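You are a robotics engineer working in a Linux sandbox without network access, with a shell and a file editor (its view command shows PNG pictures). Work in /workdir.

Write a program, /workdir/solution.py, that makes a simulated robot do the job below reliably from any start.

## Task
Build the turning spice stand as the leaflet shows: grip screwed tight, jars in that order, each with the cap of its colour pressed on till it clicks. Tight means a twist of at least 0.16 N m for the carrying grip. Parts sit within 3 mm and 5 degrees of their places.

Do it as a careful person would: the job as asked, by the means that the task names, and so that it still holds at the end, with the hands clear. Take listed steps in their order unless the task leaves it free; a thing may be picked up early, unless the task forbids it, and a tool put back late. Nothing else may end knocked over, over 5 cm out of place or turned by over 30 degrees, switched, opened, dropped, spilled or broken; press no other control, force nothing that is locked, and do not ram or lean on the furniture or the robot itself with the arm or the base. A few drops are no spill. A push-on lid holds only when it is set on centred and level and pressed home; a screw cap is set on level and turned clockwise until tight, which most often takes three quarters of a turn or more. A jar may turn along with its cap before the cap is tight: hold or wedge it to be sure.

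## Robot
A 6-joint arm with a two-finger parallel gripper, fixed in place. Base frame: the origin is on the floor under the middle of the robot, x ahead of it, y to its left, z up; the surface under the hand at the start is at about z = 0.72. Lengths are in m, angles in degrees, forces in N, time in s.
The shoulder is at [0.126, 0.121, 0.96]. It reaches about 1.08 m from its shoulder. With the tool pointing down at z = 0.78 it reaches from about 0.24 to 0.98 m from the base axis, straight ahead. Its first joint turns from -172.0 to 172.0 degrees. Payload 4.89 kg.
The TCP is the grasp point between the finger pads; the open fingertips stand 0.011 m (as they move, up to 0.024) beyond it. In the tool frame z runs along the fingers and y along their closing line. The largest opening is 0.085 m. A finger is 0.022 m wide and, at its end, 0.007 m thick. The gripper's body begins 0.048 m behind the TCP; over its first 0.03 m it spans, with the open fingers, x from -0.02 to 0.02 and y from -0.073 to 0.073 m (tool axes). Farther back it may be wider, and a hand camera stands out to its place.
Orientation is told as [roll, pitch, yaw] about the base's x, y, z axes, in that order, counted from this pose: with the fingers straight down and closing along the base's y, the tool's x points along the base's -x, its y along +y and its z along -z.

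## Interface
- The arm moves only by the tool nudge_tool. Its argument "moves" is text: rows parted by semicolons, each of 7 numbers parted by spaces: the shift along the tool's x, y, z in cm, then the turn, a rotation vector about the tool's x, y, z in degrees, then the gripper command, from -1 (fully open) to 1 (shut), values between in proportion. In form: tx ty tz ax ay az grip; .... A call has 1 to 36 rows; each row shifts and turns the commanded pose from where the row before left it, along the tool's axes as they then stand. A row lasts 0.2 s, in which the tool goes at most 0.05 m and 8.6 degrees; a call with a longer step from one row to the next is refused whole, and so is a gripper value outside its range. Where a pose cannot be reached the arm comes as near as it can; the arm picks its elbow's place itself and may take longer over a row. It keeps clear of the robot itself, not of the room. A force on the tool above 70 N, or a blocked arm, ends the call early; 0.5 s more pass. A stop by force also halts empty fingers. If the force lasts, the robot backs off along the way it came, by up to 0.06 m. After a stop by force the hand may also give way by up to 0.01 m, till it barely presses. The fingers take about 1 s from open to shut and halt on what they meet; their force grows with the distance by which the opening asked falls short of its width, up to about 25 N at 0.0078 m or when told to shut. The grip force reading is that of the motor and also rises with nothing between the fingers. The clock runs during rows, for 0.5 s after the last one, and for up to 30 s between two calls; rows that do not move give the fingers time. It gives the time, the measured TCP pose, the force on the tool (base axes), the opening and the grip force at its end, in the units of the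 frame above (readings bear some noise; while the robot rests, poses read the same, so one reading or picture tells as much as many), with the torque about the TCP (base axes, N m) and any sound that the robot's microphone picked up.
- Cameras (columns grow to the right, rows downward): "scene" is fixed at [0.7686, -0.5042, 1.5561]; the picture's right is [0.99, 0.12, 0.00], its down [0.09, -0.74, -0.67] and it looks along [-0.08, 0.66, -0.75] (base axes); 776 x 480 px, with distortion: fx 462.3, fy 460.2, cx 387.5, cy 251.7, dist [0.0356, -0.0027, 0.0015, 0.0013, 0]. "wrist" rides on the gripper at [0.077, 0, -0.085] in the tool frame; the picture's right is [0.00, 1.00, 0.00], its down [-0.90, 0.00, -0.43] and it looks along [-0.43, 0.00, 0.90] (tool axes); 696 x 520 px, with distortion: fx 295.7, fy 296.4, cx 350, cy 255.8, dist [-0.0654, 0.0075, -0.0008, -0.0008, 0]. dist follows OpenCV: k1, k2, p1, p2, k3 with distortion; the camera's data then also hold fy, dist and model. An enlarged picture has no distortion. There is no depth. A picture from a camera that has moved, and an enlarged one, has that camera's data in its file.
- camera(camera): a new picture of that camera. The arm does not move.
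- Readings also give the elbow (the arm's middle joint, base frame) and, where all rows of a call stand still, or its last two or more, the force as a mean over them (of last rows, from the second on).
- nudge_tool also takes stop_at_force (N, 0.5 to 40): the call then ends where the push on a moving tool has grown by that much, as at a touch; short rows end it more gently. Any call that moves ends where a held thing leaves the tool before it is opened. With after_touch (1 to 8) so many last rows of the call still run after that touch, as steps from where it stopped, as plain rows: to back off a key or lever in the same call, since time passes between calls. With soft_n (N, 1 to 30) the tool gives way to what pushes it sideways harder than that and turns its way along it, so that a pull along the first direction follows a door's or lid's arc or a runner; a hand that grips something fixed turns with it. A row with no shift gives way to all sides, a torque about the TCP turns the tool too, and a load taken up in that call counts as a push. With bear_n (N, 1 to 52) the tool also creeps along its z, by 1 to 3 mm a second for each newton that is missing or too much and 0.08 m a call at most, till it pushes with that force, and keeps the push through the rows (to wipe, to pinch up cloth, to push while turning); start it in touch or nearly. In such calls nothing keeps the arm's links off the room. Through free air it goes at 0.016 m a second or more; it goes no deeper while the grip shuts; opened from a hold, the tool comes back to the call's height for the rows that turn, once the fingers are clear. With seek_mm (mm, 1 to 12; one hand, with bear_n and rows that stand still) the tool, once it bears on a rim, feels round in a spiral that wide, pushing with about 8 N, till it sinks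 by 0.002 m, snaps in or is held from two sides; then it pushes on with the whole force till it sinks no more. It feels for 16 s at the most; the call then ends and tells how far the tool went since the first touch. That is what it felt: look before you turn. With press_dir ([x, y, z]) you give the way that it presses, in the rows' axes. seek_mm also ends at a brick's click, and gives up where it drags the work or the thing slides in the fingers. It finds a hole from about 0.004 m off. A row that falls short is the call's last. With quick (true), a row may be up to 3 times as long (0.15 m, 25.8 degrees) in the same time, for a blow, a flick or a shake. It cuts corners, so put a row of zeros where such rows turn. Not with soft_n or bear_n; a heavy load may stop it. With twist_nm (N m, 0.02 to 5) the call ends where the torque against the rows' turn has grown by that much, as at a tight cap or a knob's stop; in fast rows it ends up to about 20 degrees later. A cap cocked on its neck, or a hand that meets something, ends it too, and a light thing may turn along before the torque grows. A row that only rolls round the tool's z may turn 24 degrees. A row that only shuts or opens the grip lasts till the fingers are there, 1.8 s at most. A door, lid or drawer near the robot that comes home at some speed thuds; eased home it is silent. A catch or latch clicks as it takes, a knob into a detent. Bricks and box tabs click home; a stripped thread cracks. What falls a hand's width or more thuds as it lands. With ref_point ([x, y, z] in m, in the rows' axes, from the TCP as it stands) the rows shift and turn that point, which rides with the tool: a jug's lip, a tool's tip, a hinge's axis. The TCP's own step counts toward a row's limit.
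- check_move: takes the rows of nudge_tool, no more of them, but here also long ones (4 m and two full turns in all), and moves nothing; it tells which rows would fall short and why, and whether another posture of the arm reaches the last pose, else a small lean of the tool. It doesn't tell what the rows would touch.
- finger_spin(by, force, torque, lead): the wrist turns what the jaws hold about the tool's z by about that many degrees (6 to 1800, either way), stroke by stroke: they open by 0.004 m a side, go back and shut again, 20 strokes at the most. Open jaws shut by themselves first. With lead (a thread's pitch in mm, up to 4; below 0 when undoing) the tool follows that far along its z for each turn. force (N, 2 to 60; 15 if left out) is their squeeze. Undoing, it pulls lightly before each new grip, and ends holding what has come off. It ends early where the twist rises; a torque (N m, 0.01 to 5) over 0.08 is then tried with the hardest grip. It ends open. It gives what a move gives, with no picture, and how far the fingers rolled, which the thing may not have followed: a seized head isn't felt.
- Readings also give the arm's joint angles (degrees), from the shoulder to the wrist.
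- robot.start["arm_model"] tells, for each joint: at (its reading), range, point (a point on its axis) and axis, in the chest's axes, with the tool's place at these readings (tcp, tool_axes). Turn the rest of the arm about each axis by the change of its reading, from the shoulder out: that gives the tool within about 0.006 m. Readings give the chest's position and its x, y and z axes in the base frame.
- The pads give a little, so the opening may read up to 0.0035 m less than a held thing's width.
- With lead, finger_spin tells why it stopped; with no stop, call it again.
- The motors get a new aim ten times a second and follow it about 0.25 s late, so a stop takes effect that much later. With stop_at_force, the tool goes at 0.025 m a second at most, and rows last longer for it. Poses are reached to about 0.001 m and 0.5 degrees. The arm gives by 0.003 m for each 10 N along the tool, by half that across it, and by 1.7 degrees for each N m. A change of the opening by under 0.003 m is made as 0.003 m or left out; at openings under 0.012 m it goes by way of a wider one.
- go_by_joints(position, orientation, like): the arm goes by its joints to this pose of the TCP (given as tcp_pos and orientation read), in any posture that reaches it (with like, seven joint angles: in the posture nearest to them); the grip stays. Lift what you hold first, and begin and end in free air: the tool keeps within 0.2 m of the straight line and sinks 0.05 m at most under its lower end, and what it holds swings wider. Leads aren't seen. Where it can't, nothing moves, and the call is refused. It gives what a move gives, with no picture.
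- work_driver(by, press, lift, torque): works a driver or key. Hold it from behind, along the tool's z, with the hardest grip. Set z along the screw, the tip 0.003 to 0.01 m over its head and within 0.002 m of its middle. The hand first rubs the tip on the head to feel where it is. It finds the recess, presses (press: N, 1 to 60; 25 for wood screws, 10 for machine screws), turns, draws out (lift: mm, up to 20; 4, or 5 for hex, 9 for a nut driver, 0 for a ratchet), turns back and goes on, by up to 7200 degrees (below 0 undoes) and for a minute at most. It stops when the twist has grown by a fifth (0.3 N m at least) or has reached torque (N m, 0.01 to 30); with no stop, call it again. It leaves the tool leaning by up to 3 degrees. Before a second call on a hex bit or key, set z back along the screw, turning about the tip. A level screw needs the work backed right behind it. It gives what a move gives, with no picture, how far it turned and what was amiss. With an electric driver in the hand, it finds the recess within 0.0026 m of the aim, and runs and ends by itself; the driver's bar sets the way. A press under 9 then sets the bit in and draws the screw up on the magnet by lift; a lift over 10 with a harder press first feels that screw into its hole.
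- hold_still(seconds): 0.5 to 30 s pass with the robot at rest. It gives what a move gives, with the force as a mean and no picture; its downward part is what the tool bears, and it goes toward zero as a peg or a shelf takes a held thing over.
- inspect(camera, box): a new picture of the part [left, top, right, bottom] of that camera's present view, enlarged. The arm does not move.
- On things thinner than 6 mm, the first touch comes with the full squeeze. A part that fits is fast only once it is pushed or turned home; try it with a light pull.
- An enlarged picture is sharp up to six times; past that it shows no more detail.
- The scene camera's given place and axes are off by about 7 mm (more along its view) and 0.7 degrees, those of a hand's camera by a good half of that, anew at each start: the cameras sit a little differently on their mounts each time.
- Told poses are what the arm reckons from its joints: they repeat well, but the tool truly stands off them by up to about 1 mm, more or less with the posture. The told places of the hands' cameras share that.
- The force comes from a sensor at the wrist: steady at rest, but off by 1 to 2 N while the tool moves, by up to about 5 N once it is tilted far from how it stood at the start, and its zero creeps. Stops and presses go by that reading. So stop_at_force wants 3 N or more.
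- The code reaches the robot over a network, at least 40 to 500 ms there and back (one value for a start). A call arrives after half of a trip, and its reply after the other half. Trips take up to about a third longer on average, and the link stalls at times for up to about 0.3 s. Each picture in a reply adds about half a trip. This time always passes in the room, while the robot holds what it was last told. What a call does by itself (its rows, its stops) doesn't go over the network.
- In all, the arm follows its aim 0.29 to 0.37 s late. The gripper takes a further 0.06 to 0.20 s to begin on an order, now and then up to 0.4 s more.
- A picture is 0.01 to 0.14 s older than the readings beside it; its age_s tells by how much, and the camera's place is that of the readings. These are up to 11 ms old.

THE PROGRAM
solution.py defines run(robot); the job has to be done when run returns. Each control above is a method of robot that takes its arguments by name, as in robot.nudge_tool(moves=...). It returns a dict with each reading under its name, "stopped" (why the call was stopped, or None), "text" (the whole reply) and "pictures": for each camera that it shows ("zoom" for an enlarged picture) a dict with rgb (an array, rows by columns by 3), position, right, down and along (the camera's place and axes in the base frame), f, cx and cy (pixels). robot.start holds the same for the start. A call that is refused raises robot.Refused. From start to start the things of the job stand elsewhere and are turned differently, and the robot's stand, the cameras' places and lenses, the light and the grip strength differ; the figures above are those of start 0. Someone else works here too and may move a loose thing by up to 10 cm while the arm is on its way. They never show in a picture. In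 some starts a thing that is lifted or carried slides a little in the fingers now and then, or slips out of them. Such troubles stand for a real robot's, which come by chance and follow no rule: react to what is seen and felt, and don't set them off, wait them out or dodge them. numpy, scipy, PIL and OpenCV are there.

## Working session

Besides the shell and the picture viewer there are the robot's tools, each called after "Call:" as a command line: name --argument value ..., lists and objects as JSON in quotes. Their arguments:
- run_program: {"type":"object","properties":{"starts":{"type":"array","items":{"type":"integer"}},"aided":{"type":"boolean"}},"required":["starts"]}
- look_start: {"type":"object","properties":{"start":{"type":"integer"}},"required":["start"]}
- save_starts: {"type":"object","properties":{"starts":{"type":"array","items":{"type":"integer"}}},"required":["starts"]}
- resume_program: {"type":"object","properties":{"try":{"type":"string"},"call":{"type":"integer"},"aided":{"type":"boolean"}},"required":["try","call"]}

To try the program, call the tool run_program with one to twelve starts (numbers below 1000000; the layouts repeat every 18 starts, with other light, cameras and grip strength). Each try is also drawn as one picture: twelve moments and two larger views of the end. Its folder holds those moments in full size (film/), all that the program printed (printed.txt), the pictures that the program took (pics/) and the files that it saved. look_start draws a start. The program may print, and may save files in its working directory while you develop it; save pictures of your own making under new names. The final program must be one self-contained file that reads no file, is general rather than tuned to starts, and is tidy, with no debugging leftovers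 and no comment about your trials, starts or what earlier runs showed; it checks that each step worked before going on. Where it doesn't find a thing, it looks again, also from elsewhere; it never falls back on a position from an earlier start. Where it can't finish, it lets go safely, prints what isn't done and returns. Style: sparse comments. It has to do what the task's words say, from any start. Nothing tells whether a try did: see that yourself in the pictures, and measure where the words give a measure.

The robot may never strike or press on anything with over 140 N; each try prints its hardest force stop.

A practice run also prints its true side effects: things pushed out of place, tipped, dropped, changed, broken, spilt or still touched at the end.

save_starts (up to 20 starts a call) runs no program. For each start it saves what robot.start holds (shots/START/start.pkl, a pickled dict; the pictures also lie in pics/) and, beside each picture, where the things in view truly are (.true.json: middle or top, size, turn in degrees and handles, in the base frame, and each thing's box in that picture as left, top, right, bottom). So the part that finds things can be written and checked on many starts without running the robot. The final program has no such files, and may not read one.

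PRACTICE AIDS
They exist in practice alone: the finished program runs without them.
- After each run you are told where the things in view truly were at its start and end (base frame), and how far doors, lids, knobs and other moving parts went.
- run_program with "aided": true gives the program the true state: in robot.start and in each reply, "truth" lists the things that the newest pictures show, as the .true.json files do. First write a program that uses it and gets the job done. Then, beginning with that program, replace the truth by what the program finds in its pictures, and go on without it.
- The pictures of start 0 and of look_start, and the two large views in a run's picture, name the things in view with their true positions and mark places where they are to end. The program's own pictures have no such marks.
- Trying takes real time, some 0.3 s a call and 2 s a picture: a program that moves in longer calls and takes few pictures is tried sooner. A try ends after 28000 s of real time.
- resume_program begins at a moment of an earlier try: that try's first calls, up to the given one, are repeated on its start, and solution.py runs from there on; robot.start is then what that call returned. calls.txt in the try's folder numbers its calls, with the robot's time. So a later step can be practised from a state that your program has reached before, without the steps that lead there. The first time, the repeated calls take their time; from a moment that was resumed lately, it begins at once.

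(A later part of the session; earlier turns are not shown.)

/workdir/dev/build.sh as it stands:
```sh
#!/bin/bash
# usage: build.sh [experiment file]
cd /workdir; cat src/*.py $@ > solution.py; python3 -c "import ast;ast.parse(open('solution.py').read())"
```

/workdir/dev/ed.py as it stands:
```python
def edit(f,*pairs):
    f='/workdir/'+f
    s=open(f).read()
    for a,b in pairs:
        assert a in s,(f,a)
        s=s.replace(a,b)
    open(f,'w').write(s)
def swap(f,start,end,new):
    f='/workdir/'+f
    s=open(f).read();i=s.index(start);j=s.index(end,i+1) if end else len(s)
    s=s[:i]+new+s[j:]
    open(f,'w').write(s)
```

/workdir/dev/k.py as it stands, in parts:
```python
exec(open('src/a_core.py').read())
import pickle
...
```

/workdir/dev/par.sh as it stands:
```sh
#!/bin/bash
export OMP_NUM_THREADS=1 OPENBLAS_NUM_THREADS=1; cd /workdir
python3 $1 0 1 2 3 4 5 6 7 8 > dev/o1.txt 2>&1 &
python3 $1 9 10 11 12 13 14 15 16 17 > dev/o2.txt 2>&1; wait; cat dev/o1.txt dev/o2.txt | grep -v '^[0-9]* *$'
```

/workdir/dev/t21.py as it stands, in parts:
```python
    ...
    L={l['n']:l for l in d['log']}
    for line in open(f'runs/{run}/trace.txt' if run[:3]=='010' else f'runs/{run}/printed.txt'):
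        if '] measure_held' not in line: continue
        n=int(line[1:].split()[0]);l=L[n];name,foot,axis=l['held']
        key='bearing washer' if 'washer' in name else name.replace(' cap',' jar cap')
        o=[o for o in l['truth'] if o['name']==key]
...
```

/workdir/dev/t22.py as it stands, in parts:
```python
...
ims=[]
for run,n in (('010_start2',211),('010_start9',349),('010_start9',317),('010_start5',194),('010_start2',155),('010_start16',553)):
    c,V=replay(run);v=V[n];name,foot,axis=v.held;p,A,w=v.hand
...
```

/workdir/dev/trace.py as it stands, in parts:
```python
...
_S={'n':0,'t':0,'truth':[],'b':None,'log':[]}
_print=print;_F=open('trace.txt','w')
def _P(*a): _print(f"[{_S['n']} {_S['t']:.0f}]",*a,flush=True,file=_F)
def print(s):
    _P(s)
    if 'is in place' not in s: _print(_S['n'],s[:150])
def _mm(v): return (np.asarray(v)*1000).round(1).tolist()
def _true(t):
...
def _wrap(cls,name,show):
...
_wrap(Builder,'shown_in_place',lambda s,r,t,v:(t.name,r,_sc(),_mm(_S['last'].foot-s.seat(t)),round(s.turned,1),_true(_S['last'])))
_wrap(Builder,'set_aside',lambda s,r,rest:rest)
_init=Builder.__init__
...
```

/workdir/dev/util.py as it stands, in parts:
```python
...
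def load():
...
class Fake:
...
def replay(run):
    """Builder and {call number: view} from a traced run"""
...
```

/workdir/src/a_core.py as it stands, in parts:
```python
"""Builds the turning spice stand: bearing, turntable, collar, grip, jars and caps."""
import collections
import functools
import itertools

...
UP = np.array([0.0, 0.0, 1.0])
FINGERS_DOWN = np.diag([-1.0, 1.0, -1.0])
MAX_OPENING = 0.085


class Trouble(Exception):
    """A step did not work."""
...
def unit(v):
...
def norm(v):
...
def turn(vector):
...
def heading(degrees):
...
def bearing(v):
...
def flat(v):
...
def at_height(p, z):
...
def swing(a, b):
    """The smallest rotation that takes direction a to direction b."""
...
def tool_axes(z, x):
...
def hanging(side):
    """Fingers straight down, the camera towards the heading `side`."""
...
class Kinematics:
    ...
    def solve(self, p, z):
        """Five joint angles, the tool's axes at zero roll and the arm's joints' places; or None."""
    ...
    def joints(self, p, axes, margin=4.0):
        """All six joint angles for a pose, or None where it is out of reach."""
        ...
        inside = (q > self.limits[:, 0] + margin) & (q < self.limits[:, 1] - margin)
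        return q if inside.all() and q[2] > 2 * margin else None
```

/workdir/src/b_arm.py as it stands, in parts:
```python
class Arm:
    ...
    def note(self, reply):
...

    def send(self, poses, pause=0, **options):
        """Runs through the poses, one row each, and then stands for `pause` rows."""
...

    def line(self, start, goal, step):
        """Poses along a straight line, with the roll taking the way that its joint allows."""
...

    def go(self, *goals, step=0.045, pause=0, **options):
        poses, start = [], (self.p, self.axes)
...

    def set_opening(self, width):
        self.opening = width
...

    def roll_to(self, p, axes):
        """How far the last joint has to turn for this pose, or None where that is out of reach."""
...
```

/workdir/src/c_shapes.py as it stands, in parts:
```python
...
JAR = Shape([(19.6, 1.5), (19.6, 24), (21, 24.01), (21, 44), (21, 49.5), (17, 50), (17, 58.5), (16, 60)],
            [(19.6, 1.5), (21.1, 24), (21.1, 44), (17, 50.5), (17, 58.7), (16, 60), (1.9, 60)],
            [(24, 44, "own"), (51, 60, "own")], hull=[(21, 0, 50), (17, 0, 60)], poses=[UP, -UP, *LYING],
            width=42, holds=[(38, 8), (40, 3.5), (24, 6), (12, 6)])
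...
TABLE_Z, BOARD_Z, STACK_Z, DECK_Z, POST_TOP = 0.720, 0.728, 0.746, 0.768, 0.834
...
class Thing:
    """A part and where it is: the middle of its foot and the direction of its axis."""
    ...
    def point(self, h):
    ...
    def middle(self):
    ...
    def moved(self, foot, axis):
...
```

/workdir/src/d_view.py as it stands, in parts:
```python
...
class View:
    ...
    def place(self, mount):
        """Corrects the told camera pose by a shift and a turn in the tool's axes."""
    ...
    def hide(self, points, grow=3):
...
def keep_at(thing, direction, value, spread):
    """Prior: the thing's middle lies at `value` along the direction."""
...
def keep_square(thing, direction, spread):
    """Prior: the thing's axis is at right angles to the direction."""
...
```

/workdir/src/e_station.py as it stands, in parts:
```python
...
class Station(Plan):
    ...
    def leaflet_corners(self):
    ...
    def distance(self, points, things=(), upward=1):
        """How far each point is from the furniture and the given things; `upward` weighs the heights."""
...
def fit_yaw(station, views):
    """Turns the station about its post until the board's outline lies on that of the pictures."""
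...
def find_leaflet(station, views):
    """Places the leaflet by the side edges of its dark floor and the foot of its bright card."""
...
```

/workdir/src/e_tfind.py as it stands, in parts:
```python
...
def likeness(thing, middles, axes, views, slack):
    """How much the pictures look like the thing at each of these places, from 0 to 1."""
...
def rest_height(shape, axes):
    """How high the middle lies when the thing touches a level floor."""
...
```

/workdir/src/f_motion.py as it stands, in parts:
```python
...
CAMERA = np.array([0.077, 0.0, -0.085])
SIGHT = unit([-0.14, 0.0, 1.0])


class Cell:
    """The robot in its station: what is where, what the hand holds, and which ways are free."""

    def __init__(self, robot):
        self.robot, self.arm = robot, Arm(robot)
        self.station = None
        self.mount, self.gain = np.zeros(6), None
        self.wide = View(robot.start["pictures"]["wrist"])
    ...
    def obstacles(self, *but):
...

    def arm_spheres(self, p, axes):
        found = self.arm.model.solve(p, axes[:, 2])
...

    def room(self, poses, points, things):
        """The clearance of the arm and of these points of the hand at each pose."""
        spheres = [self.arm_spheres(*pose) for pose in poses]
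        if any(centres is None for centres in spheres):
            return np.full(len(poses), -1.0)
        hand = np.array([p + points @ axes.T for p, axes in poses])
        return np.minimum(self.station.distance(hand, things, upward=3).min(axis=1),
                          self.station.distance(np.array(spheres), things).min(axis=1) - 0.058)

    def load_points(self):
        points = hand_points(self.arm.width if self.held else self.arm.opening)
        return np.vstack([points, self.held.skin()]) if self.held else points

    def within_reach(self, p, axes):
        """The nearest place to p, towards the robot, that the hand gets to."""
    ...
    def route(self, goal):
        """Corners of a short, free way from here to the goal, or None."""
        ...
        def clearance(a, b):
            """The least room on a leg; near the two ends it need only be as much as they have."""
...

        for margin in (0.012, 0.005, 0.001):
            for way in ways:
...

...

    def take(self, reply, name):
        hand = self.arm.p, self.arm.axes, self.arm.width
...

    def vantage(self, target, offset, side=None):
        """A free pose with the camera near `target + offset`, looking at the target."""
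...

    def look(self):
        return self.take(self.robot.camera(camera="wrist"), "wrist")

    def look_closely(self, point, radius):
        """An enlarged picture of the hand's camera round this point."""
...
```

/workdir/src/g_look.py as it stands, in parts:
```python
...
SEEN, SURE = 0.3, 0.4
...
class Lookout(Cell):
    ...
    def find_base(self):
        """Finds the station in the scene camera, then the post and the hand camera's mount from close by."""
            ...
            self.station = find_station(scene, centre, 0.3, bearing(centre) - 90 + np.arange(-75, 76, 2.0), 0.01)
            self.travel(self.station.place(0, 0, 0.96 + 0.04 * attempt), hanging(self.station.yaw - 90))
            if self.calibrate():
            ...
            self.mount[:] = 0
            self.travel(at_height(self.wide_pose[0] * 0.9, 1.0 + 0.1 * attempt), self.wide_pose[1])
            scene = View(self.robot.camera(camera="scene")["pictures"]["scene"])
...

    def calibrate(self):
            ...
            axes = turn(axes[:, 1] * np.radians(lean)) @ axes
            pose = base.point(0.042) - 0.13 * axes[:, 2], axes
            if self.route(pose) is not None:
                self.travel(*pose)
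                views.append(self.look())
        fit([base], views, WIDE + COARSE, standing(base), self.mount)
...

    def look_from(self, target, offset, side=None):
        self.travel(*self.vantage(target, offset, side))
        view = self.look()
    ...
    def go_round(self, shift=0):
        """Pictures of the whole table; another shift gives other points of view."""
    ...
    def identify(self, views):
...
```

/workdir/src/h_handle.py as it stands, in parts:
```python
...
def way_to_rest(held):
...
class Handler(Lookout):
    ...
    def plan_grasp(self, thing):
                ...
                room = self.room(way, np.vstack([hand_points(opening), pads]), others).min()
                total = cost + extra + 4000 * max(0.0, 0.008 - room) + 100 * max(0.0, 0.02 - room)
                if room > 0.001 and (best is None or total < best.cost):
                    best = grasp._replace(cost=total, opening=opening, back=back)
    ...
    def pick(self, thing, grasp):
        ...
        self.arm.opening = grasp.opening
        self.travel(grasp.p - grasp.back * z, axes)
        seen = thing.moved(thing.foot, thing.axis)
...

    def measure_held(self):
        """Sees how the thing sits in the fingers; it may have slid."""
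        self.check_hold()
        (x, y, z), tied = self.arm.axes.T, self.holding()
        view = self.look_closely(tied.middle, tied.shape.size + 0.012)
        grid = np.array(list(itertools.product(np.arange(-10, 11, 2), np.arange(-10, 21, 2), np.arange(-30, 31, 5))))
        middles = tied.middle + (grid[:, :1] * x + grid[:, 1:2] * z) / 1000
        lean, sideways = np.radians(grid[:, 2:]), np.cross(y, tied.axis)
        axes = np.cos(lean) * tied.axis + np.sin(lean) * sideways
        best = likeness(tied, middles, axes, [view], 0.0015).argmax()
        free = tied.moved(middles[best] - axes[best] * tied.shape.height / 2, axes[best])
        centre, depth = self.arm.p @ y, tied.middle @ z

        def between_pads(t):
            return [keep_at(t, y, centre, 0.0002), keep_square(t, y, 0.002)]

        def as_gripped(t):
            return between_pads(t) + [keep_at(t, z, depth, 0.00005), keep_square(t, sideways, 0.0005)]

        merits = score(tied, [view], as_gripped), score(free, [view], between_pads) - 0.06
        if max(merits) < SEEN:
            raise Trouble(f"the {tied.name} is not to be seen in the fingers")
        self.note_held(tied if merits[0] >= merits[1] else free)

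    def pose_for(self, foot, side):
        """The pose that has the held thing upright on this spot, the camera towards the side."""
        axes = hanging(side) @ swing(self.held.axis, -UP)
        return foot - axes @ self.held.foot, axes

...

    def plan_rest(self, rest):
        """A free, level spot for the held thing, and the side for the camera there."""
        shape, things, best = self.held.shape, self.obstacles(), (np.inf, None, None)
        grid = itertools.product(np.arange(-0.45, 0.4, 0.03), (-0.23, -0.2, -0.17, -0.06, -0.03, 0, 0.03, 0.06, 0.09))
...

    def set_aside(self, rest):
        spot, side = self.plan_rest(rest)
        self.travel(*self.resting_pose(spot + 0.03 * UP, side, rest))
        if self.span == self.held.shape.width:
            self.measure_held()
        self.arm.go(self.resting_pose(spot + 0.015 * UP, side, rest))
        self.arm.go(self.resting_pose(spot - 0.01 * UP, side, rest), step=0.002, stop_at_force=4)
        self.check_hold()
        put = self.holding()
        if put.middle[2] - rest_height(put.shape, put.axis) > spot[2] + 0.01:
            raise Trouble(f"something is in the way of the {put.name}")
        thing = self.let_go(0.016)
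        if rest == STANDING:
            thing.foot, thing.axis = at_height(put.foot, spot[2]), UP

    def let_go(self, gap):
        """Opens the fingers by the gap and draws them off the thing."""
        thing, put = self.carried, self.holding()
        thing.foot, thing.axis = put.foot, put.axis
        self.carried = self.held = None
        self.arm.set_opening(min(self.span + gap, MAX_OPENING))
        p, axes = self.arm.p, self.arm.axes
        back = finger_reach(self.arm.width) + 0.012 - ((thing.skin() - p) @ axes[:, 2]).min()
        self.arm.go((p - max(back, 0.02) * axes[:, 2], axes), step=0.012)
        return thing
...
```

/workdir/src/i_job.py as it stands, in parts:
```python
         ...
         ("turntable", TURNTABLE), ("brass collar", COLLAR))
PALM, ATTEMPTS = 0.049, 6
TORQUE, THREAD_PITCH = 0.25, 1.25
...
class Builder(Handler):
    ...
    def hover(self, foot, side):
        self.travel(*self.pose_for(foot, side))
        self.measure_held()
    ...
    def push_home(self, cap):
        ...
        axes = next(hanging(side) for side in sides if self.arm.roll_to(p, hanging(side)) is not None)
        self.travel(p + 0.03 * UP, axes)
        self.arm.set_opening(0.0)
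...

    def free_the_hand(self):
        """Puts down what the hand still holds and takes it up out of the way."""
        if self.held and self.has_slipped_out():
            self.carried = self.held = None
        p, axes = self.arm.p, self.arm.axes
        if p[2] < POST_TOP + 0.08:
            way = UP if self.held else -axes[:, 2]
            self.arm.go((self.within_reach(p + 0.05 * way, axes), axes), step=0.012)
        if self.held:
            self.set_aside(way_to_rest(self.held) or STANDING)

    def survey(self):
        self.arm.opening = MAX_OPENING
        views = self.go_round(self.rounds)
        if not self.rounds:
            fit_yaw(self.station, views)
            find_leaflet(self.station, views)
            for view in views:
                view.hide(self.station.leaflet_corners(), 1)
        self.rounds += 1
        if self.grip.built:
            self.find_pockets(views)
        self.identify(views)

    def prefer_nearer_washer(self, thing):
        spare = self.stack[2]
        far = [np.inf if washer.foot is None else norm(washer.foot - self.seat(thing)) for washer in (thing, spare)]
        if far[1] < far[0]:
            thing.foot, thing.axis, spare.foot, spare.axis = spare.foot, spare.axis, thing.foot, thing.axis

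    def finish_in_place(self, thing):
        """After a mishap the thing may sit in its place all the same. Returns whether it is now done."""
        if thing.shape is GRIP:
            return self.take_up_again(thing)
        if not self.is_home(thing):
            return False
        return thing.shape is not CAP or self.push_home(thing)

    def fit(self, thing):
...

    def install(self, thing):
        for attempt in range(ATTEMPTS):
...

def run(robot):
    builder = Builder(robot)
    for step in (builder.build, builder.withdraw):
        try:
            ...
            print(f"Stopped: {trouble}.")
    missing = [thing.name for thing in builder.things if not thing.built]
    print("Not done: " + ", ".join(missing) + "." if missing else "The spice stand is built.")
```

View /workdir/dev/a.png

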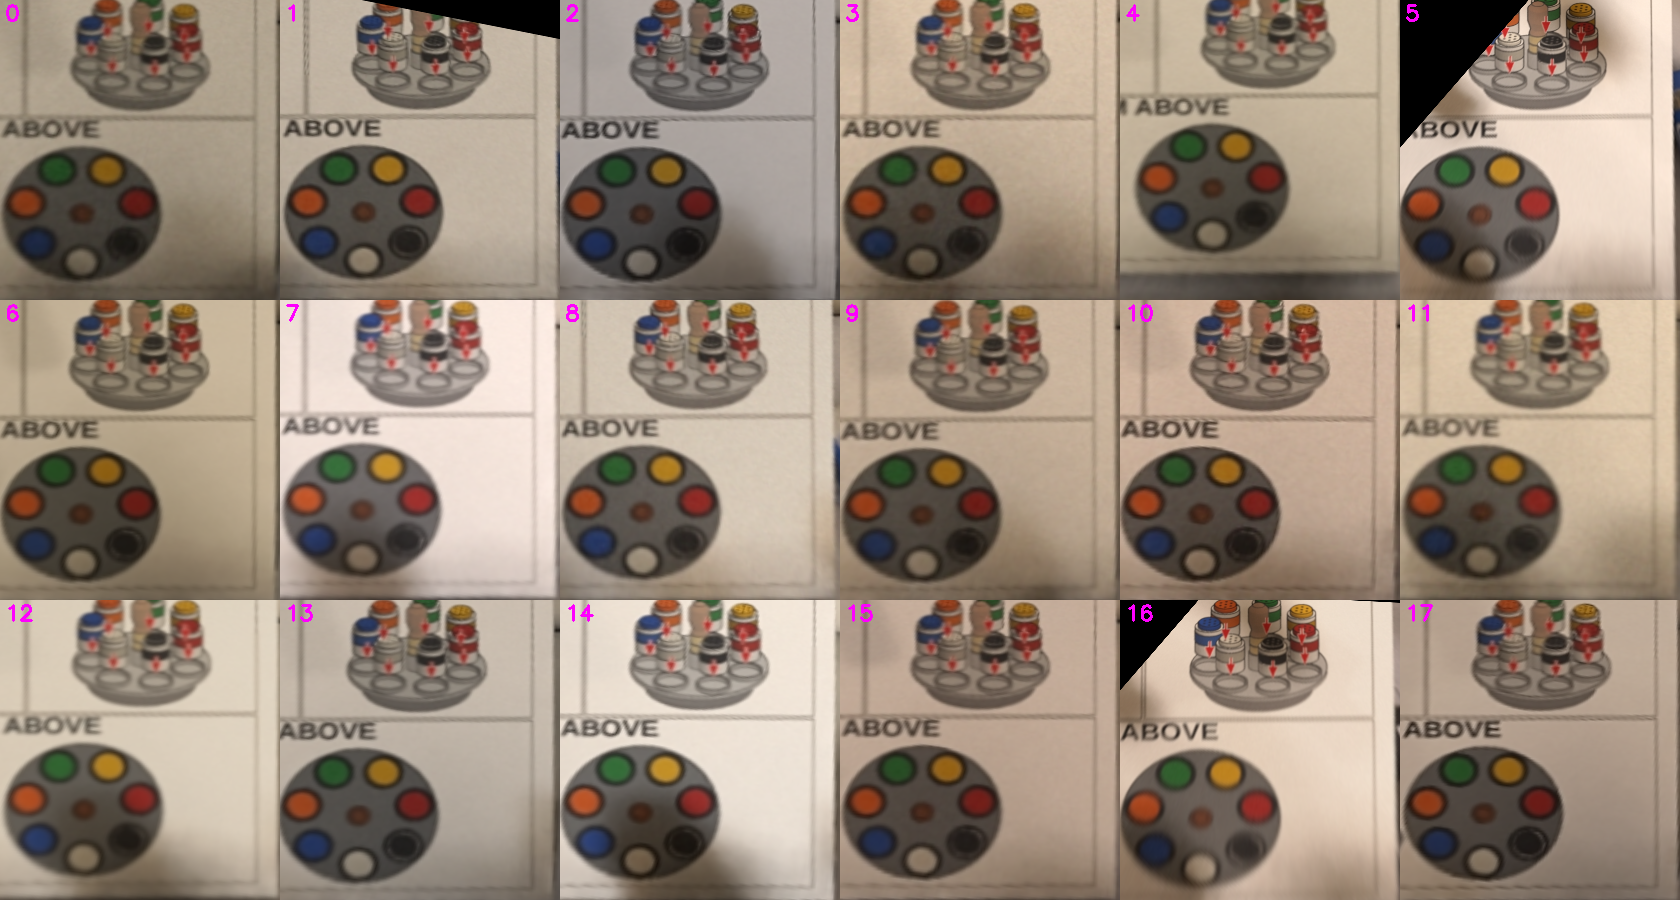

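```bash
cd /workdir; cat > dev/e30.py <<'E'
import sys,re;sys.path.insert(0,'/workdir/dev')
from ed import *
edit('src/a_core.py',('''        return q if inside.all() and q[2] > 2 * margin else None
''','''        return q if inside.all() and q[2] > 2 * margin else None

    @staticmethod
    def self_clearance(q):
        """Roughly how far the arm is from leaning back on the robot's body or folding on to itself."""
        lean = q[1] - np.interp(q[0], (20, 30, 55, 85), (-25, -14, -14, 2))
        return 0.4 * np.radians(min(lean, 156 - q[2], 144 - q[4]))
'''))
swap('src/b_arm.py','    def send(self','    def line(','''    def rows(self, poses):
        grip = 1 - 2 * np.clip(self.opening, 0, MAX_OPENING) / MAX_OPENING
        rows = []
        for (p0, a0), (p1, a1) in zip([(self.p, self.axes)] + poses, poses):
            spin = Rotation.from_matrix(a0.T @ a1).as_rotvec(degrees=True)
            rows.append(" ".join(f"{v:.4f}" for v in (*a0.T @ (p1 - p0) * 100, *spin, grip)))
        return "; ".join(rows)

    def send(self, poses, pause=0, **options):
        """Runs through the poses, one row each, and then stands for `pause` rows."""
        poses = poses + [poses[-1] if poses else (self.p, self.axes)] * pause
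        for first in range(0, len(poses), MAX_ROWS):
            if self.note(self.robot.nudge_tool(moves=self.rows(poses[first:first + MAX_ROWS]), **options))["stopped"]:
                break
        return self.reply

''')
swap('src/b_arm.py','    def go(self','    def set_opening','''    def path(self, corners, step=0.045):
        poses = []
        for start, goal in zip([(self.p, self.axes), *corners], corners):
            poses += poses[-1:] + self.line(start, goal, step)
        return poses

    def can_follow(self, corners):
        poses = self.path(corners)
        try:
            reply = self.robot.check_move(moves=self.rows(poses[::-(len(poses) // MAX_ROWS + 1)][::-1]))
        except self.robot.Refused:
            return False
        return "short" not in reply["text"]

    def go(self, *corners, step=0.045, pause=0, **options):
        return self.send(self.path(corners, step), pause, **options)

''')
edit('src/a_core.py',('MAX_OPENING = 0.085\n','MAX_OPENING, MAX_ROWS = 0.085, 36\n'))
swap('src/f_motion.py','    def arm_spheres','    def load_points','''    def room(self, poses, points, things):
        """The clearance of the arm and of these points of the hand at each pose."""
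        postures = [self.arm.model.solve(p, axes[:, 2]) for p, axes in poses]
        if None in postures:
            return np.full(len(poses), -1.0)
        spheres = np.array([arm_spheres(*places, axes[:, 2]) for _, axes, places in postures])
        hand = np.array([p + points @ axes.T for p, axes in poses])
        return np.min([self.station.distance(hand, things, upward=3).min(axis=1),
                       self.station.distance(spheres, things).min(axis=1) - ARM_RADIUS,
                       [self.arm.model.self_clearance(joints) for joints, _, _ in postures]], axis=0)

''')
edit('src/f_motion.py',('''SIGHT = unit([-0.14, 0.0, 1.0])
''','''SIGHT = unit([-0.14, 0.0, 1.0])
ARM_RADIUS = 0.058


def arm_spheres(elbow, fore, knuckle, wrist, z):
    left, link = unit(knuckle - fore), unit(wrist - knuckle)
    runs = [(elbow, fore, 8), (fore - 0.02 * left, knuckle, 4), (knuckle - 0.02 * link, wrist, 4),
            (wrist - 0.02 * z, wrist + 0.04 * z, 3), (elbow, elbow + 0.16 * left, 3)]
    return np.vstack([np.linspace(*run) for run in runs])
'''))
swap('src/f_motion.py','        for margin in (0.012, 0.005, 0.001):','    def take(','''        def is_free(way, margin):
            legs = sorted(zip(way, way[1:]), key=lambda leg: leg[0][1] is not leg[1][1])
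            return all(clearance(*leg) > margin for leg in legs)

        free = (way[1:] for margin in (0.012, 0.005, 0.001) for way in ways if is_free(way, margin))
        return next(filter(self.arm.can_follow, itertools.islice(free, 12)), None)

    def travel(self, *goals):
        """Goes to the first of these poses to which there is a free way."""
        way = next(filter(None, map(self.route, goals)), None)
        if way is None:
            raise Trouble("there is no free way")
        self.follow(way)

    def follow(self, way):
        reply = self.arm.go(*way, pause=1)
        if reply["stopped"] or norm(self.arm.p - way[-1][0]) > 0.01:
            raise Trouble(f"the arm did not get through ({reply['stopped'] or 'it fell short'})")

''')
swap('src/f_motion.py','    def vantage(','    def look(self)','''    def vantages(self, target, offset, side=None):
        """Free poses with the camera near `target + offset`, looking at the target."""
        points, things = self.load_points(), self.obstacles()
        side = bearing(self.arm.axes[:, 0]) if side is None else side
        homeward = unit(flat(self.station.place(0, -0.5, 0) - target))
        for shift, roll in itertools.product(np.arange(0, 1.3, 0.15), (0, 180, 30, -30, 150, -150, 60, -60, 90, -90)):
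            sight = -unit(offset + shift * norm(offset) * homeward)
            axes = tool_axes(sight, heading(side + roll)) @ swing(SIGHT, UP)
            pose = target - sight * norm(offset) - axes @ CAMERA, axes
            if self.arm.model.joints(*pose, margin=6.0) is not None and self.room([pose], points, things)[0] > 0.02:
                yield pose

    def face(self, target, offset, side=None):
        self.travel(*itertools.islice(self.vantages(target, offset, side), 0, 13, 3))

''')
edit('src/g_look.py',
 ('self.travel(self.station.place(0, 0, 0.96 + 0.04 * attempt), hanging(self.station.yaw - 90))','self.travel((self.station.place(0, 0, 0.96 + 0.04 * attempt), hanging(self.station.yaw - 90)))'),
 ('self.travel(at_height(self.wide_pose[0] * 0.9, 1.0 + 0.1 * attempt), self.wide_pose[1])','self.travel((at_height(self.wide_pose[0], 1.0 + 0.05 * attempt), self.wide_pose[1]))'),
 ('''            pose = base.point(0.042) - 0.13 * axes[:, 2], axes
            if self.route(pose) is not None:
                self.travel(*pose)
''','''            way = self.route((base.point(0.042) - 0.13 * axes[:, 2], axes))
            if way:
                self.follow(way)
'''),
 ('self.travel(*self.vantage(target, offset, side))','self.face(target, offset, side)'))
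edit('src/h_handle.py',
 ('self.travel(grasp.p - grasp.back * z, axes)','self.travel((grasp.p - grasp.back * z, axes))'),
 ('''                total = cost + extra + 4000 * max(0.0, 0.008 - room) + 100 * max(0.0, 0.02 - room)
                if room > 0.001 and''','''                total = cost + extra + np.interp(room, (-0.003, 0.0, 0.001, 0.008, 0.02), (250, 150, 30, 1.2, 0))
                if room > -0.003 and'''))
swap('src/h_handle.py','    def measure_held','    def pose_for','''    def measure_held(self):
        """Sees how the thing sits in the fingers: as it was gripped, slid, or turned."""
        self.check_hold()
        (x, y, z), tied = self.arm.axes.T, self.holding()
        view = self.look_closely(tied.middle, tied.shape.size + 0.012)
        centre, sideways = self.arm.p @ y, np.cross(y, tied.axis)

        def guess(leans):
            grid = np.array(list(itertools.product(np.arange(-8, 8.1, 1.5), np.arange(-3, 16, 1.5), leans)))
            middles = tied.middle + (grid[:, :1] * x + grid[:, 1:2] * z) / 1000
            axes = np.cos(np.radians(grid[:, 2:])) * tied.axis + np.sin(np.radians(grid[:, 2:])) * sideways
            best = (likeness(tied, middles, axes, [view], 0.0015) - np.abs(grid) @ (0.01, 0.005, 0.005)).argmax()
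            return tied.moved(middles[best] - axes[best] * tied.shape.height / 2, axes[best])

        def rate(pose, slide, lean):
            depth, square = pose.middle @ z, np.cross(y, pose.axis)
            merit = score(pose, [view], lambda t: [keep_at(t, y, centre, 0.0002), keep_square(t, y, 0.002),
                                                   keep_at(t, z, depth, slide), keep_square(t, square, lean)])
            return merit, pose

        options = (rate(tied.moved(tied.foot, tied.axis), 0.00005, 0.0005), rate(guess([0]), 0.003, 0.003),
                   rate(guess(range(-24, 25, 4)), 0.003, 0.05))
        merit, seen = options[np.argmax(np.subtract([merit for merit, _ in options], (0, 0.07, 0.2)))]
        if merit < SEEN:
            raise Trouble(f"the {tied.name} is not to be seen in the fingers")
        self.note_held(seen)

''')
edit('src/h_handle.py',
 ('''    def plan_rest(self, rest):
        """A free, level spot for the held thing, and the side for the camera there."""
        shape, things, best = self.held.shape, self.obstacles(), (np.inf, None, None)''',
  '''    def plan_rest(self, rest, unknown=()):
        """A free, level spot for the held thing, and the side for the camera there."""
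        shape, things, best = self.held.shape, [*self.obstacles(), *unknown], (np.inf, None, None)'''))
swap('src/h_handle.py','    def set_aside','    def let_go','''    def set_aside(self, rest):
        """Puts the held thing down; where it meets something too early, it tries another spot first."""
        unknown = []
        while True:
            spot, side = self.plan_rest(rest, unknown)
            self.travel(self.resting_pose(spot + 0.035 * UP, side, rest))
            if self.span == self.held.shape.width:
                with contextlib.suppress(Trouble):
                    self.measure_held()
            self.check_hold()
            self.arm.go(self.resting_pose(spot + 0.015 * UP, side, rest), step=0.005, stop_at_force=4)
            if not self.arm.reply["stopped"]:
                self.arm.go(self.resting_pose(spot - 0.01 * UP, side, rest), step=0.002, stop_at_force=4)
            self.check_hold()
            put = self.holding()
            if unknown or put.middle[2] - rest_height(put.shape, put.axis) < spot[2] + 0.01:
                break
            unknown.append(Thing("something", JAR, foot=spot))
            self.arm.go((self.arm.p + 0.05 * UP, self.arm.axes))
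        thing = self.let_go(0.016)
        if rest == STANDING:
            thing.foot, thing.axis = at_height(put.foot, spot[2]), UP

''')
edit('src/a_core.py',('import collections\n','import collections\nimport contextlib\n'))
edit('src/i_job.py',
 ('self.travel(*self.pose_for(foot, side))','self.travel(self.pose_for(foot, side))'),
 ('self.travel(p + 0.03 * UP, axes)','self.travel((p + 0.03 * UP, axes))'),
 ('PALM, ATTEMPTS = 0.049, 6','PALM, ATTEMPTS = 0.049, 14'))
swap('src/i_job.py','    def free_the_hand','    def prefer_nearer','''    def free_the_hand(self):
        """Puts down what the hand still holds and takes the hand up out of the way."""
        if self.held and self.has_slipped_out():
            self.carried = self.held = None
        p, axes = self.arm.p, self.arm.axes
        if p[2] < POST_TOP + 0.08 and self.arm.roll_to(p, axes, margin=-1.0) is not None:
            way = UP if self.held else -axes[:, 2]
            self.arm.go((self.within_reach(p + 0.05 * way, axes), axes), step=0.012)
        if self.held:
            self.set_aside(way_to_rest(self.held) or STANDING)

    def survey(self):
        self.arm.opening = MAX_OPENING
        views = self.go_round(self.rounds)
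        if not self.rounds:
            fit_yaw(self.station, views)
            find_leaflet(self.station, views)
            for view in views:
                view.hide(self.station.leaflet_corners(), 1)
        self.rounds += 1
        self.identify(views)

    def check_stand(self):
        """Caps and jars that two looks fail to show in their places count as loose again."""
        views = self.look_at_stand()
        for jar, cap in zip(self.jars, self.caps):
            for thing in (cap, jar):
                if thing.built and (self.shown_in_place(thing, views) or self.shown_from_beside(thing)):
                    break
                if thing.built:
                    thing.built, thing.foot = False, None

    def shown_from_beside(self, thing):
        seat = self.seat(thing)
        outward = unit(flat(seat - self.station.base.foot))
        return self.shown_in_place(thing, [self.look_from(seat, 0.22 * unit(UP + 0.3 * outward))])

''')
swap('src/i_job.py','    def install(','def run(','''    def recover(self, thing):
        """Clears up after a mishap and looks afresh at what is where."""
        self.free_the_hand()
        if self.rounds and self.finish_in_place(thing):
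            self.mark_built(thing)
            return
        if self.grip.built:
            self.check_stand()
        self.survey()

    def missing(self):
        return [thing for thing in self.things if not thing.built]

    def build(self):
        self.find_base()
        attempts, in_doubt = collections.Counter(), True
        while self.missing():
            thing = self.missing()[0]
            attempts[thing] += 1
            if attempts[thing] > ATTEMPTS:
                raise Trouble(f"the {thing.name} could not be fitted")
            try:
                if in_doubt:
                    self.recover(thing)
                else:
                    self.fit(thing)
                    self.mark_built(thing)
                in_doubt = False
                if not self.missing():
                    self.check_stand()
            except (Trouble, self.robot.Refused) as trouble:
                print(f"Trying again: {trouble}.")
                in_doubt = True

    def let_down(self):
        """As a last resort, lowers the held thing on to whatever is below and lets go."""
        if self.held:
            goal = self.within_reach(at_height(self.arm.p, TABLE_Z + 0.02), self.arm.axes)
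            self.arm.go((goal, self.arm.axes), step=0.005, stop_at_force=4)
            self.let_go(0.016)

    def withdraw(self):
        self.face(self.station.place(0, -0.2, BOARD_Z), 0.35 * UP)
        self.arm.set_opening(MAX_OPENING)


''')
edit('src/i_job.py',('for step in (builder.build, builder.withdraw):','for step in (builder.build, builder.free_the_hand, builder.let_down, builder.withdraw):'),
 ('missing = [thing.name for thing in builder.things if not thing.built]','missing = [thing.name for thing in builder.missing()]'),
 (' and self.arm.roll_to(p, axes, margin=-1.0) is not None',''))
E
python3 dev/e30.py; sed -i "s/c\.vantage(\(.*\)),'look')/next(c.vantages(\1)),'look')/; s/goto(c,\*c\.vantage(\(.*\)),'\(stand\|post\)')/goto(c,*next(c.vantages(\1)),'\2')/" dev/t14.py; sed -i "s/goto(c,\*next(c.vantages(target,offset,side)),'look')/goto(c,*next(c.vantages(target,offset,side)),'look')/" dev/t14.py; grep -n vantage dev/t14.py
cat >> dev/util.py <<'E'
Fake.Refused=type('Refused',(Exception,),{})
Fake.check_move=lambda s,moves:{'text':'every row is in reach'}
E
cat > dev/t27.py <<'E'
import sys,os;sys.path.insert(0,'dev');from util import *;load()
E=[]
for run in sorted(os.listdir('runs')):
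    if run[:3] not in sys.argv[1:] or not os.path.exists(f'runs/{run}/trace.txt'): continue
    c,V=replay(run)
    for line in open(f'runs/{run}/trace.txt'):
        if '] measure_held' not in line: continue
        n=int(line[1:].split()[0])
        if run=='010_start2' and n>211: continue
        v=V[n];name,foot,axis=v.held
        key='bearing washer' if 'washer' in name else name.replace(' cap',' jar cap')
        o=[o for o in v.truth if o['name']==key]
        if not o: continue
        c.arm.p,c.arm.axes,c.arm.width=v.hand;t=[t for t in c.things if t.name==name][0];c.held=t.moved(foot,axis);c.span=t.shape.width;c.look_closely=lambda *a:v
        S=[];sc=score
        def score(*a): S.append(round(sc(*a),2));return S[-1]
        c.measure_held();score=sc;h=c.holding()
        o=min(o,key=lambda o:norm(h.middle-o['centre']));e=c.arm.axes.T@(h.middle-o['centre'])*1000
        E.append([*e,h.tilt-o['tilt']])
        k=np.argmax(np.subtract(S,(0,.07,.2)))
        if norm(e)>1.9 or abs(h.tilt-o['tilt'])>1.5 or k: print(run,n,name,k,S,e.round(1),round(h.tilt),o['tilt'])
print(np.mean(E,0),np.std(E,0),len(E))
E
python3 dev/t27.py 010
```

```text
18:                    def lf(target,offset,side=None): goto(c,*next(c.vantages(target,offset,side)),'look')
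35:            if t.shape in(JAR,CAP): goto(c,*next(c.vantages(c.on_post(DECK_Z),.31*UP)),'stand')
36:            else: goto(c,*next(c.vantages(seat,(0.19+t.shape.radius)*unit(UP+.75*heading(c.station.yaw-90)))),'post')
010_start10 229 ginger jar 1 [0.51, 0.72, 0.66] [-0.8 -0.1  0.5] 0 2
010_start16 84 turntable 1 [0.51, 0.6, 0.64] [ 0.5 -0.5 -0.6] 0 0
010_start16 227 ginger jar 0 [0.62, 0.64, 0.66] [ 0.6 -0.4 -2.4] 0 1
010_start16 238 ginger jar 1 [0.6, 0.7, 0.71] [-1.  -0.3 -1.6] 0 0
010_start16 405 salt jar 0 [0.65, 0.63, 0.6] [ 1.8  0.1 -1.8] 0 1
010_start2 211 ginger jar 1 [0.58, 0.67, 0.67] [ 0.9 -0.7 -0.7] 0 0
010_start5 194 toothpick jar 1 [0.53, 0.62, 0.61] [ 1.2 -0.6 -2.4] 0 0
010_start5 205 toothpick jar 1 [0.59, 0.69, 0.65] [ 0.4 -0.1 -1.2] 0 0
010_start9 136 carrying grip 1 [0.47, 0.68, 0.68] [ 0.6 -0.4  2.3] 0 2
010_start9 317 pepper jar 1 [0.58, 0.66, 0.69] [-0.8 -0.2  0.7] 0 0
010_start9 514 white cap 0 [0.64, 0.65, 0.65] [ 0.8 -0.1 -2. ] 0 1
[ 0.13141848  0.02172925 -0.26730973 -0.01362795] [0.66743732 0.43166908 0.66052641 0.51853   ] 98
```

```bash
cd /workdir; timeout 570 bash dev/par.sh dev/t14.py
```

```text
0 44s 
1 38s 
2 49s NEAR yellow cap brass collar[t0 r0 c18 tool0 sl0 gap8 room11]
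3 44s 
4 47s ginger jar[t90 r70 c96 tool18 sl100 gap5 room7]
5 51s carrying grip[t93 r70E c104 tool20 sl90 gap4 room8] toothpick jar[t92 r70E c97 tool10 sl90 gap8 room14]
6 46s 
7 43s 
8 49s carrying grip[t91 r70 c86 tool19 sl110 gap8 room20]
9 47s pepper jar[t86 r70 c105 tool40 sl125 gap8 room8]
10 49s ginger jar[t92 r70 c113 tool34 sl118 gap8 room4]
11 37s 
12 40s 
13 43s 
14 39s NEAR yellow cap yellow cap[t0 r0 c26 tool0 sl0 gap8 room4]
15 50s NEAR black cap
16 60s pepper jar[t91 r70E c147 tool15 sl90 gap12 room3]
17 46s brass collar[t0 r0 c30 tool0 sl0 gap8 room3]
```

```bash
cd /workdir; python3 - <<'E'
import sys;sys.path.insert(0,'/workdir/dev')
from ed import *
edit('dev/trace.py',("    if 'is in place' not in s: _print(_S['n'],s[:150])","    if not s.startswith('#'): _print(_S['n'],s[:150])"),
("_wrap(Builder,'set_aside'","_wrap(Builder,'mark_built',lambda s,r,t:t.name) if 0 else None\n_wrap(Builder,'fit',lambda s,r,t:'DONE '+t.name)\n_wrap(Builder,'set_aside'"))
E
cat > dev/x_stage.py <<'E'


def _flip(t): t.foot,t.axis=t.point(t.shape.height),-t.axis
def _state(b,t):
    b.look_from(t.middle,0.25*UP);_P('STATE',t.name,_true(t))
def _drop(b,t,spot,lean=0):
    b.fetch(t);p,a=b.pose_for(spot,bearing(b.arm.axes[:,0]));a=turn(a[:,1]*np.radians(lean))@a
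    b.travel((p,a));b.let_go(0.02)
def _stage(b):
    b.find_base();b.survey()
    cap=min([c for c in b.caps if c.tilt<0.1],key=lambda c:norm(c.middle-b.station.base.foot))
    collar=b.stack[4]
    def attempt(f):
        try: f()
        except Trouble as e:
            print(f'staging: {e}');b.free_the_hand()
    def flipcap():
        for _ in range(3):
            b.locate(cap);_flip(cap);g=b.plan_grasp(cap)
            if g.rest==AS_IT_IS: break
            if not b.pick(cap,g): raise Trouble('pick')
            b.set_aside(g.rest);_state(b,cap)
            if g.rest==STANDING: break
    def laycollar():
        b.fetch(collar);b.set_aside(STANDING);global SLANTS;old=SLANTS;SLANTS=(50,)
        g=b.plan_grasp(collar);SLANTS=old
        if not b.pick(collar,g): raise Trouble('pick')
        b.set_aside(LAID);_state(b,collar)
    def drop(t,rise,lean):
        def f():
            b.fetch(t);spot,side=b.plan_rest(STANDING);p,a=b.pose_for(spot+rise*UP,side);a=turn(a[:,1]*np.radians(lean))@a
            b.travel((p,a));b.let_go(0.02);t.foot,t.axis=spot,UP;_state(b,t)
        return f
    for f in (flipcap,laycollar,drop(b.stack[0],0.06,0),drop(b.stack[1],0.06,10)): attempt(f)
    b.survey()
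    for t in (cap,collar,b.stack[0],b.stack[2],b.stack[1]):
        def f():
            _P('FETCH',t.name,_true(t));b.fetch(t);b.set_aside(STANDING);_state(b,t)
        attempt(f)
Builder.build=_stage
E
bash dev/build.sh dev/trace.py dev/x_stage.py
```

```text
(no output)
```

Call:
run_program --starts '[3,11,13]' --aided true

```text
start 3: the program ran to its end; ended at 647 s after 327 calls; force stops 0; side effects: none; picture: runs/012_start3/film.png
truly, at the start (base frame, m): bearing washer middle [0.764, 0.34, 0.742], turned -45.0 degrees; ball ring middle [0.824, 0.28, 0.743], turned -45.0 degrees; bearing washer middle [0.621, 0.501, 0.742], turned -45.0 degrees; turntable middle [0.479, 0.395, 0.748], turned -45.0 degrees; brass collar middle [0.554, 0.651, 0.734], turned -58.0 degrees; salt jar middle [0.919, -0.016, 0.758], turned -51.0 degrees; pepper jar middle [0.941, 0.164, 0.758], turned -138.0 degrees; chilli jar middle [1.063, 0.036, 0.758], turned 103.0 degrees; curry jar middle [0.889, 0.247, 0.758], turned -43.0 degrees; thyme jar middle [0.864, 0.12, 0.758], turned 167.0 degrees; ginger jar middle [1.078, 0.19, 0.743], turned -64.0 degrees; toothpick jar middle [0.983, -0.048, 0.758], turned -85.0 degrees; carrying grip middle [0.458, 0.64, 0.743], turned 10.0 degrees; white jar cap middle [0.833, 0.047, 0.736], turned -136.0 degrees; black jar cap middle [0.524, 0.226, 0.736], turned 37.0 degrees; red jar cap middle [0.798, -0.094, 0.732], turned 113.0 degrees
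truly, at the end (base frame, m): bearing washer middle [0.367, 0.224, 0.722], turned -60.0 degrees; ball ring middle [0.644, -0.093, 0.723], turned -108.0 degrees; bearing washer middle [0.282, 0.352, 0.722], turned -47.0 degrees; turntable middle [0.479, 0.395, 0.748], turned -45.0 degrees; brass collar middle [0.381, 0.536, 0.736], turned -162.0 degrees; salt jar middle [0.919, -0.016, 0.758], turned -51.0 degrees; pepper jar middle [0.941, 0.164, 0.758], turned -138.0 degrees; chilli jar middle [1.063, 0.036, 0.758], turned 103.0 degrees; curry jar middle [0.889, 0.247, 0.758], turned -43.0 degrees; thyme jar middle [0.864, 0.12, 0.758], turned 167.0 degrees; ginger jar middle [1.078, 0.19, 0.743], turned -64.0 degrees; toothpick jar middle [0.983, -0.048, 0.758], turned -85.0 degrees; carrying grip middle [0.458, 0.64, 0.743], turned 10.0 degrees; white jar cap middle [0.833, 0.047, 0.736], turned -136.0 degrees; black jar cap middle [0.43, 0.122, 0.728], turned -52.0 degrees; red jar cap middle [0.798, -0.094, 0.732], turned 113.0 degrees
327 Not done: lower washer, ball ring, upper washer, turntable, brass collar, carrying grip, toothpick jar, ginger jar, thyme jar, curry jar, chilli jar,

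start 11: the program ran to its end; ended at 21 s after 21 calls; force stops 0; side effects: none; picture: runs/012_start11/film.png
truly, at the start (base frame, m): bearing washer middle [0.729, 0.305, 0.742], turned -45.0 degrees; ball ring middle [0.789, 0.245, 0.743], turned -45.0 degrees; bearing washer middle [0.585, 0.465, 0.742], turned -45.0 degrees; turntable middle [0.391, 0.322, 0.748], turned 132.0 degrees; brass collar middle [0.431, 0.521, 0.736], turned 61.0 degrees; salt jar middle [0.95, -0.02, 0.758], turned -62.0 degrees; pepper jar middle [1.057, 0.011, 0.758], turned -68.0 degrees; chilli jar middle [0.835, 0.002, 0.758], turned 137.0 degrees; curry jar middle [0.871, 0.184, 0.758], turned -174.0 degrees; thyme jar middle [0.648, 0.349, 0.758], turned 113.0 degrees; ginger jar middle [0.993, -0.092, 0.758], turned 62.0 degrees; toothpick jar middle [0.924, 0.107, 0.758], turned -84.0 degrees; carrying grip middle [0.411, 0.579, 0.743], turned 154.0 degrees; white jar cap middle [0.756, -0.037, 0.736], turned -145.0 degrees; black jar cap middle [0.533, 0.249, 0.736], turned -11.0 degrees; red jar cap middle [0.68, -0.113, 0.728], turned 135.0 degrees
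truly, at the end (base frame, m): bearing washer middle [0.729, 0.305, 0.742], turned -45.0 degrees; ball ring middle [0.789, 0.245, 0.743], turned -45.0 degrees; bearing washer middle [0.585, 0.465, 0.742], turned -45.0 degrees; turntable middle [0.391, 0.322, 0.748], turned 132.0 degrees; brass collar middle [0.431, 0.521, 0.736], turned 61.0 degrees; salt jar middle [0.95, -0.02, 0.758], turned -62.0 degrees; pepper jar middle [1.057, 0.011, 0.758], turned -68.0 degrees; chilli jar middle [0.835, 0.002, 0.758], turned 137.0 degrees; curry jar middle [0.871, 0.184, 0.758], turned -174.0 degrees; thyme jar middle [0.648, 0.349, 0.758], turned 113.0 degrees; ginger jar middle [0.993, -0.092, 0.758], turned 62.0 degrees; toothpick jar middle [0.924, 0.107, 0.758], turned -84.0 degrees; carrying grip middle [0.411, 0.579, 0.743], turned 154.0 degrees; white jar cap middle [0.756, -0.037, 0.736], turned -145.0 degrees; black jar cap middle [0.533, 0.249, 0.736], turned -11.0 degrees; red jar cap middle [0.68, -0.113, 0.728], turned 135.0 degrees
18 Stopped: the base is not to be seen.
21 Not done: lower washer, ball ring, upper washer, turntable, brass collar, carrying grip, toothpick jar, ginger jar, thyme jar, curry jar, chilli jar,

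start 13: the program ran to its end; ended at 577 s after 338 calls; force stops 0; side effects: none; picture: runs/012_start13/film.png
truly, at the start (base frame, m): bearing washer middle [0.729, 0.446, 0.742], turned -45.0 degrees; ball ring middle [0.789, 0.386, 0.743], turned -45.0 degrees; bearing washer middle [0.585, 0.607, 0.742], turned -45.0 degrees; turntable middle [0.321, 0.553, 0.748], turned 139.0 degrees; brass collar middle [0.568, 0.709, 0.733], turned 165.0 degrees; salt jar middle [1.087, 0.245, 0.747], turned 141.0 degrees; pepper jar middle [0.942, 0.296, 0.758], turned 47.0 degrees; chilli jar middle [0.879, 0.146, 0.758], turned -154.0 degrees; curry jar middle [0.631, 0.511, 0.758], turned -127.0 degrees; thyme jar middle [0.799, 0.239, 0.758], turned 40.0 degrees; ginger jar middle [0.959, 0.209, 0.758], turned -167.0 degrees; toothpick jar middle [1.047, 0.115, 0.758], turned 42.0 degrees; carrying grip middle [0.386, 0.714, 0.743], turned -8.0 degrees; white jar cap middle [0.811, -0.076, 0.728], turned -87.0 degrees; black jar cap middle [0.581, 0.12, 0.728], turned -131.0 degrees; red jar cap middle [0.933, 0.024, 0.736], turned -53.0 degrees
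truly, at the end (base frame, m): bearing washer middle [0.416, 0.279, 0.722], turned -27.0 degrees; ball ring middle [0.452, 0.4, 0.731], turned -53.0 degrees; bearing washer middle [0.31, 0.343, 0.722], turned -35.0 degrees; turntable middle [0.321, 0.553, 0.748], turned 139.0 degrees; brass collar middle [0.515, 0.507, 0.736], turned -143.0 degrees; salt jar middle [1.087, 0.245, 0.747], turned 141.0 degrees; pepper jar middle [0.942, 0.296, 0.758], turned 47.0 degrees; chilli jar middle [0.879, 0.146, 0.758], turned -154.0 degrees; curry jar middle [0.631, 0.511, 0.758], turned -127.0 degrees; thyme jar middle [0.799, 0.239, 0.758], turned 40.0 degrees; ginger jar middle [0.959, 0.209, 0.758], turned -167.0 degrees; toothpick jar middle [1.047, 0.115, 0.758], turned 42.0 degrees; carrying grip middle [0.386, 0.714, 0.743], turned -8.0 degrees; white jar cap middle [0.811, -0.076, 0.728], turned -87.0 degrees; black jar cap middle [0.581, 0.12, 0.728], turned -131.0 degrees; red jar cap middle [0.933, 0.024, 0.736], turned -53.0 degrees
338 Not done: lower washer, ball ring, upper washer, turntable, brass collar, carrying grip, toothpick jar, ginger jar, thyme jar, curry jar, chilli jar,
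```

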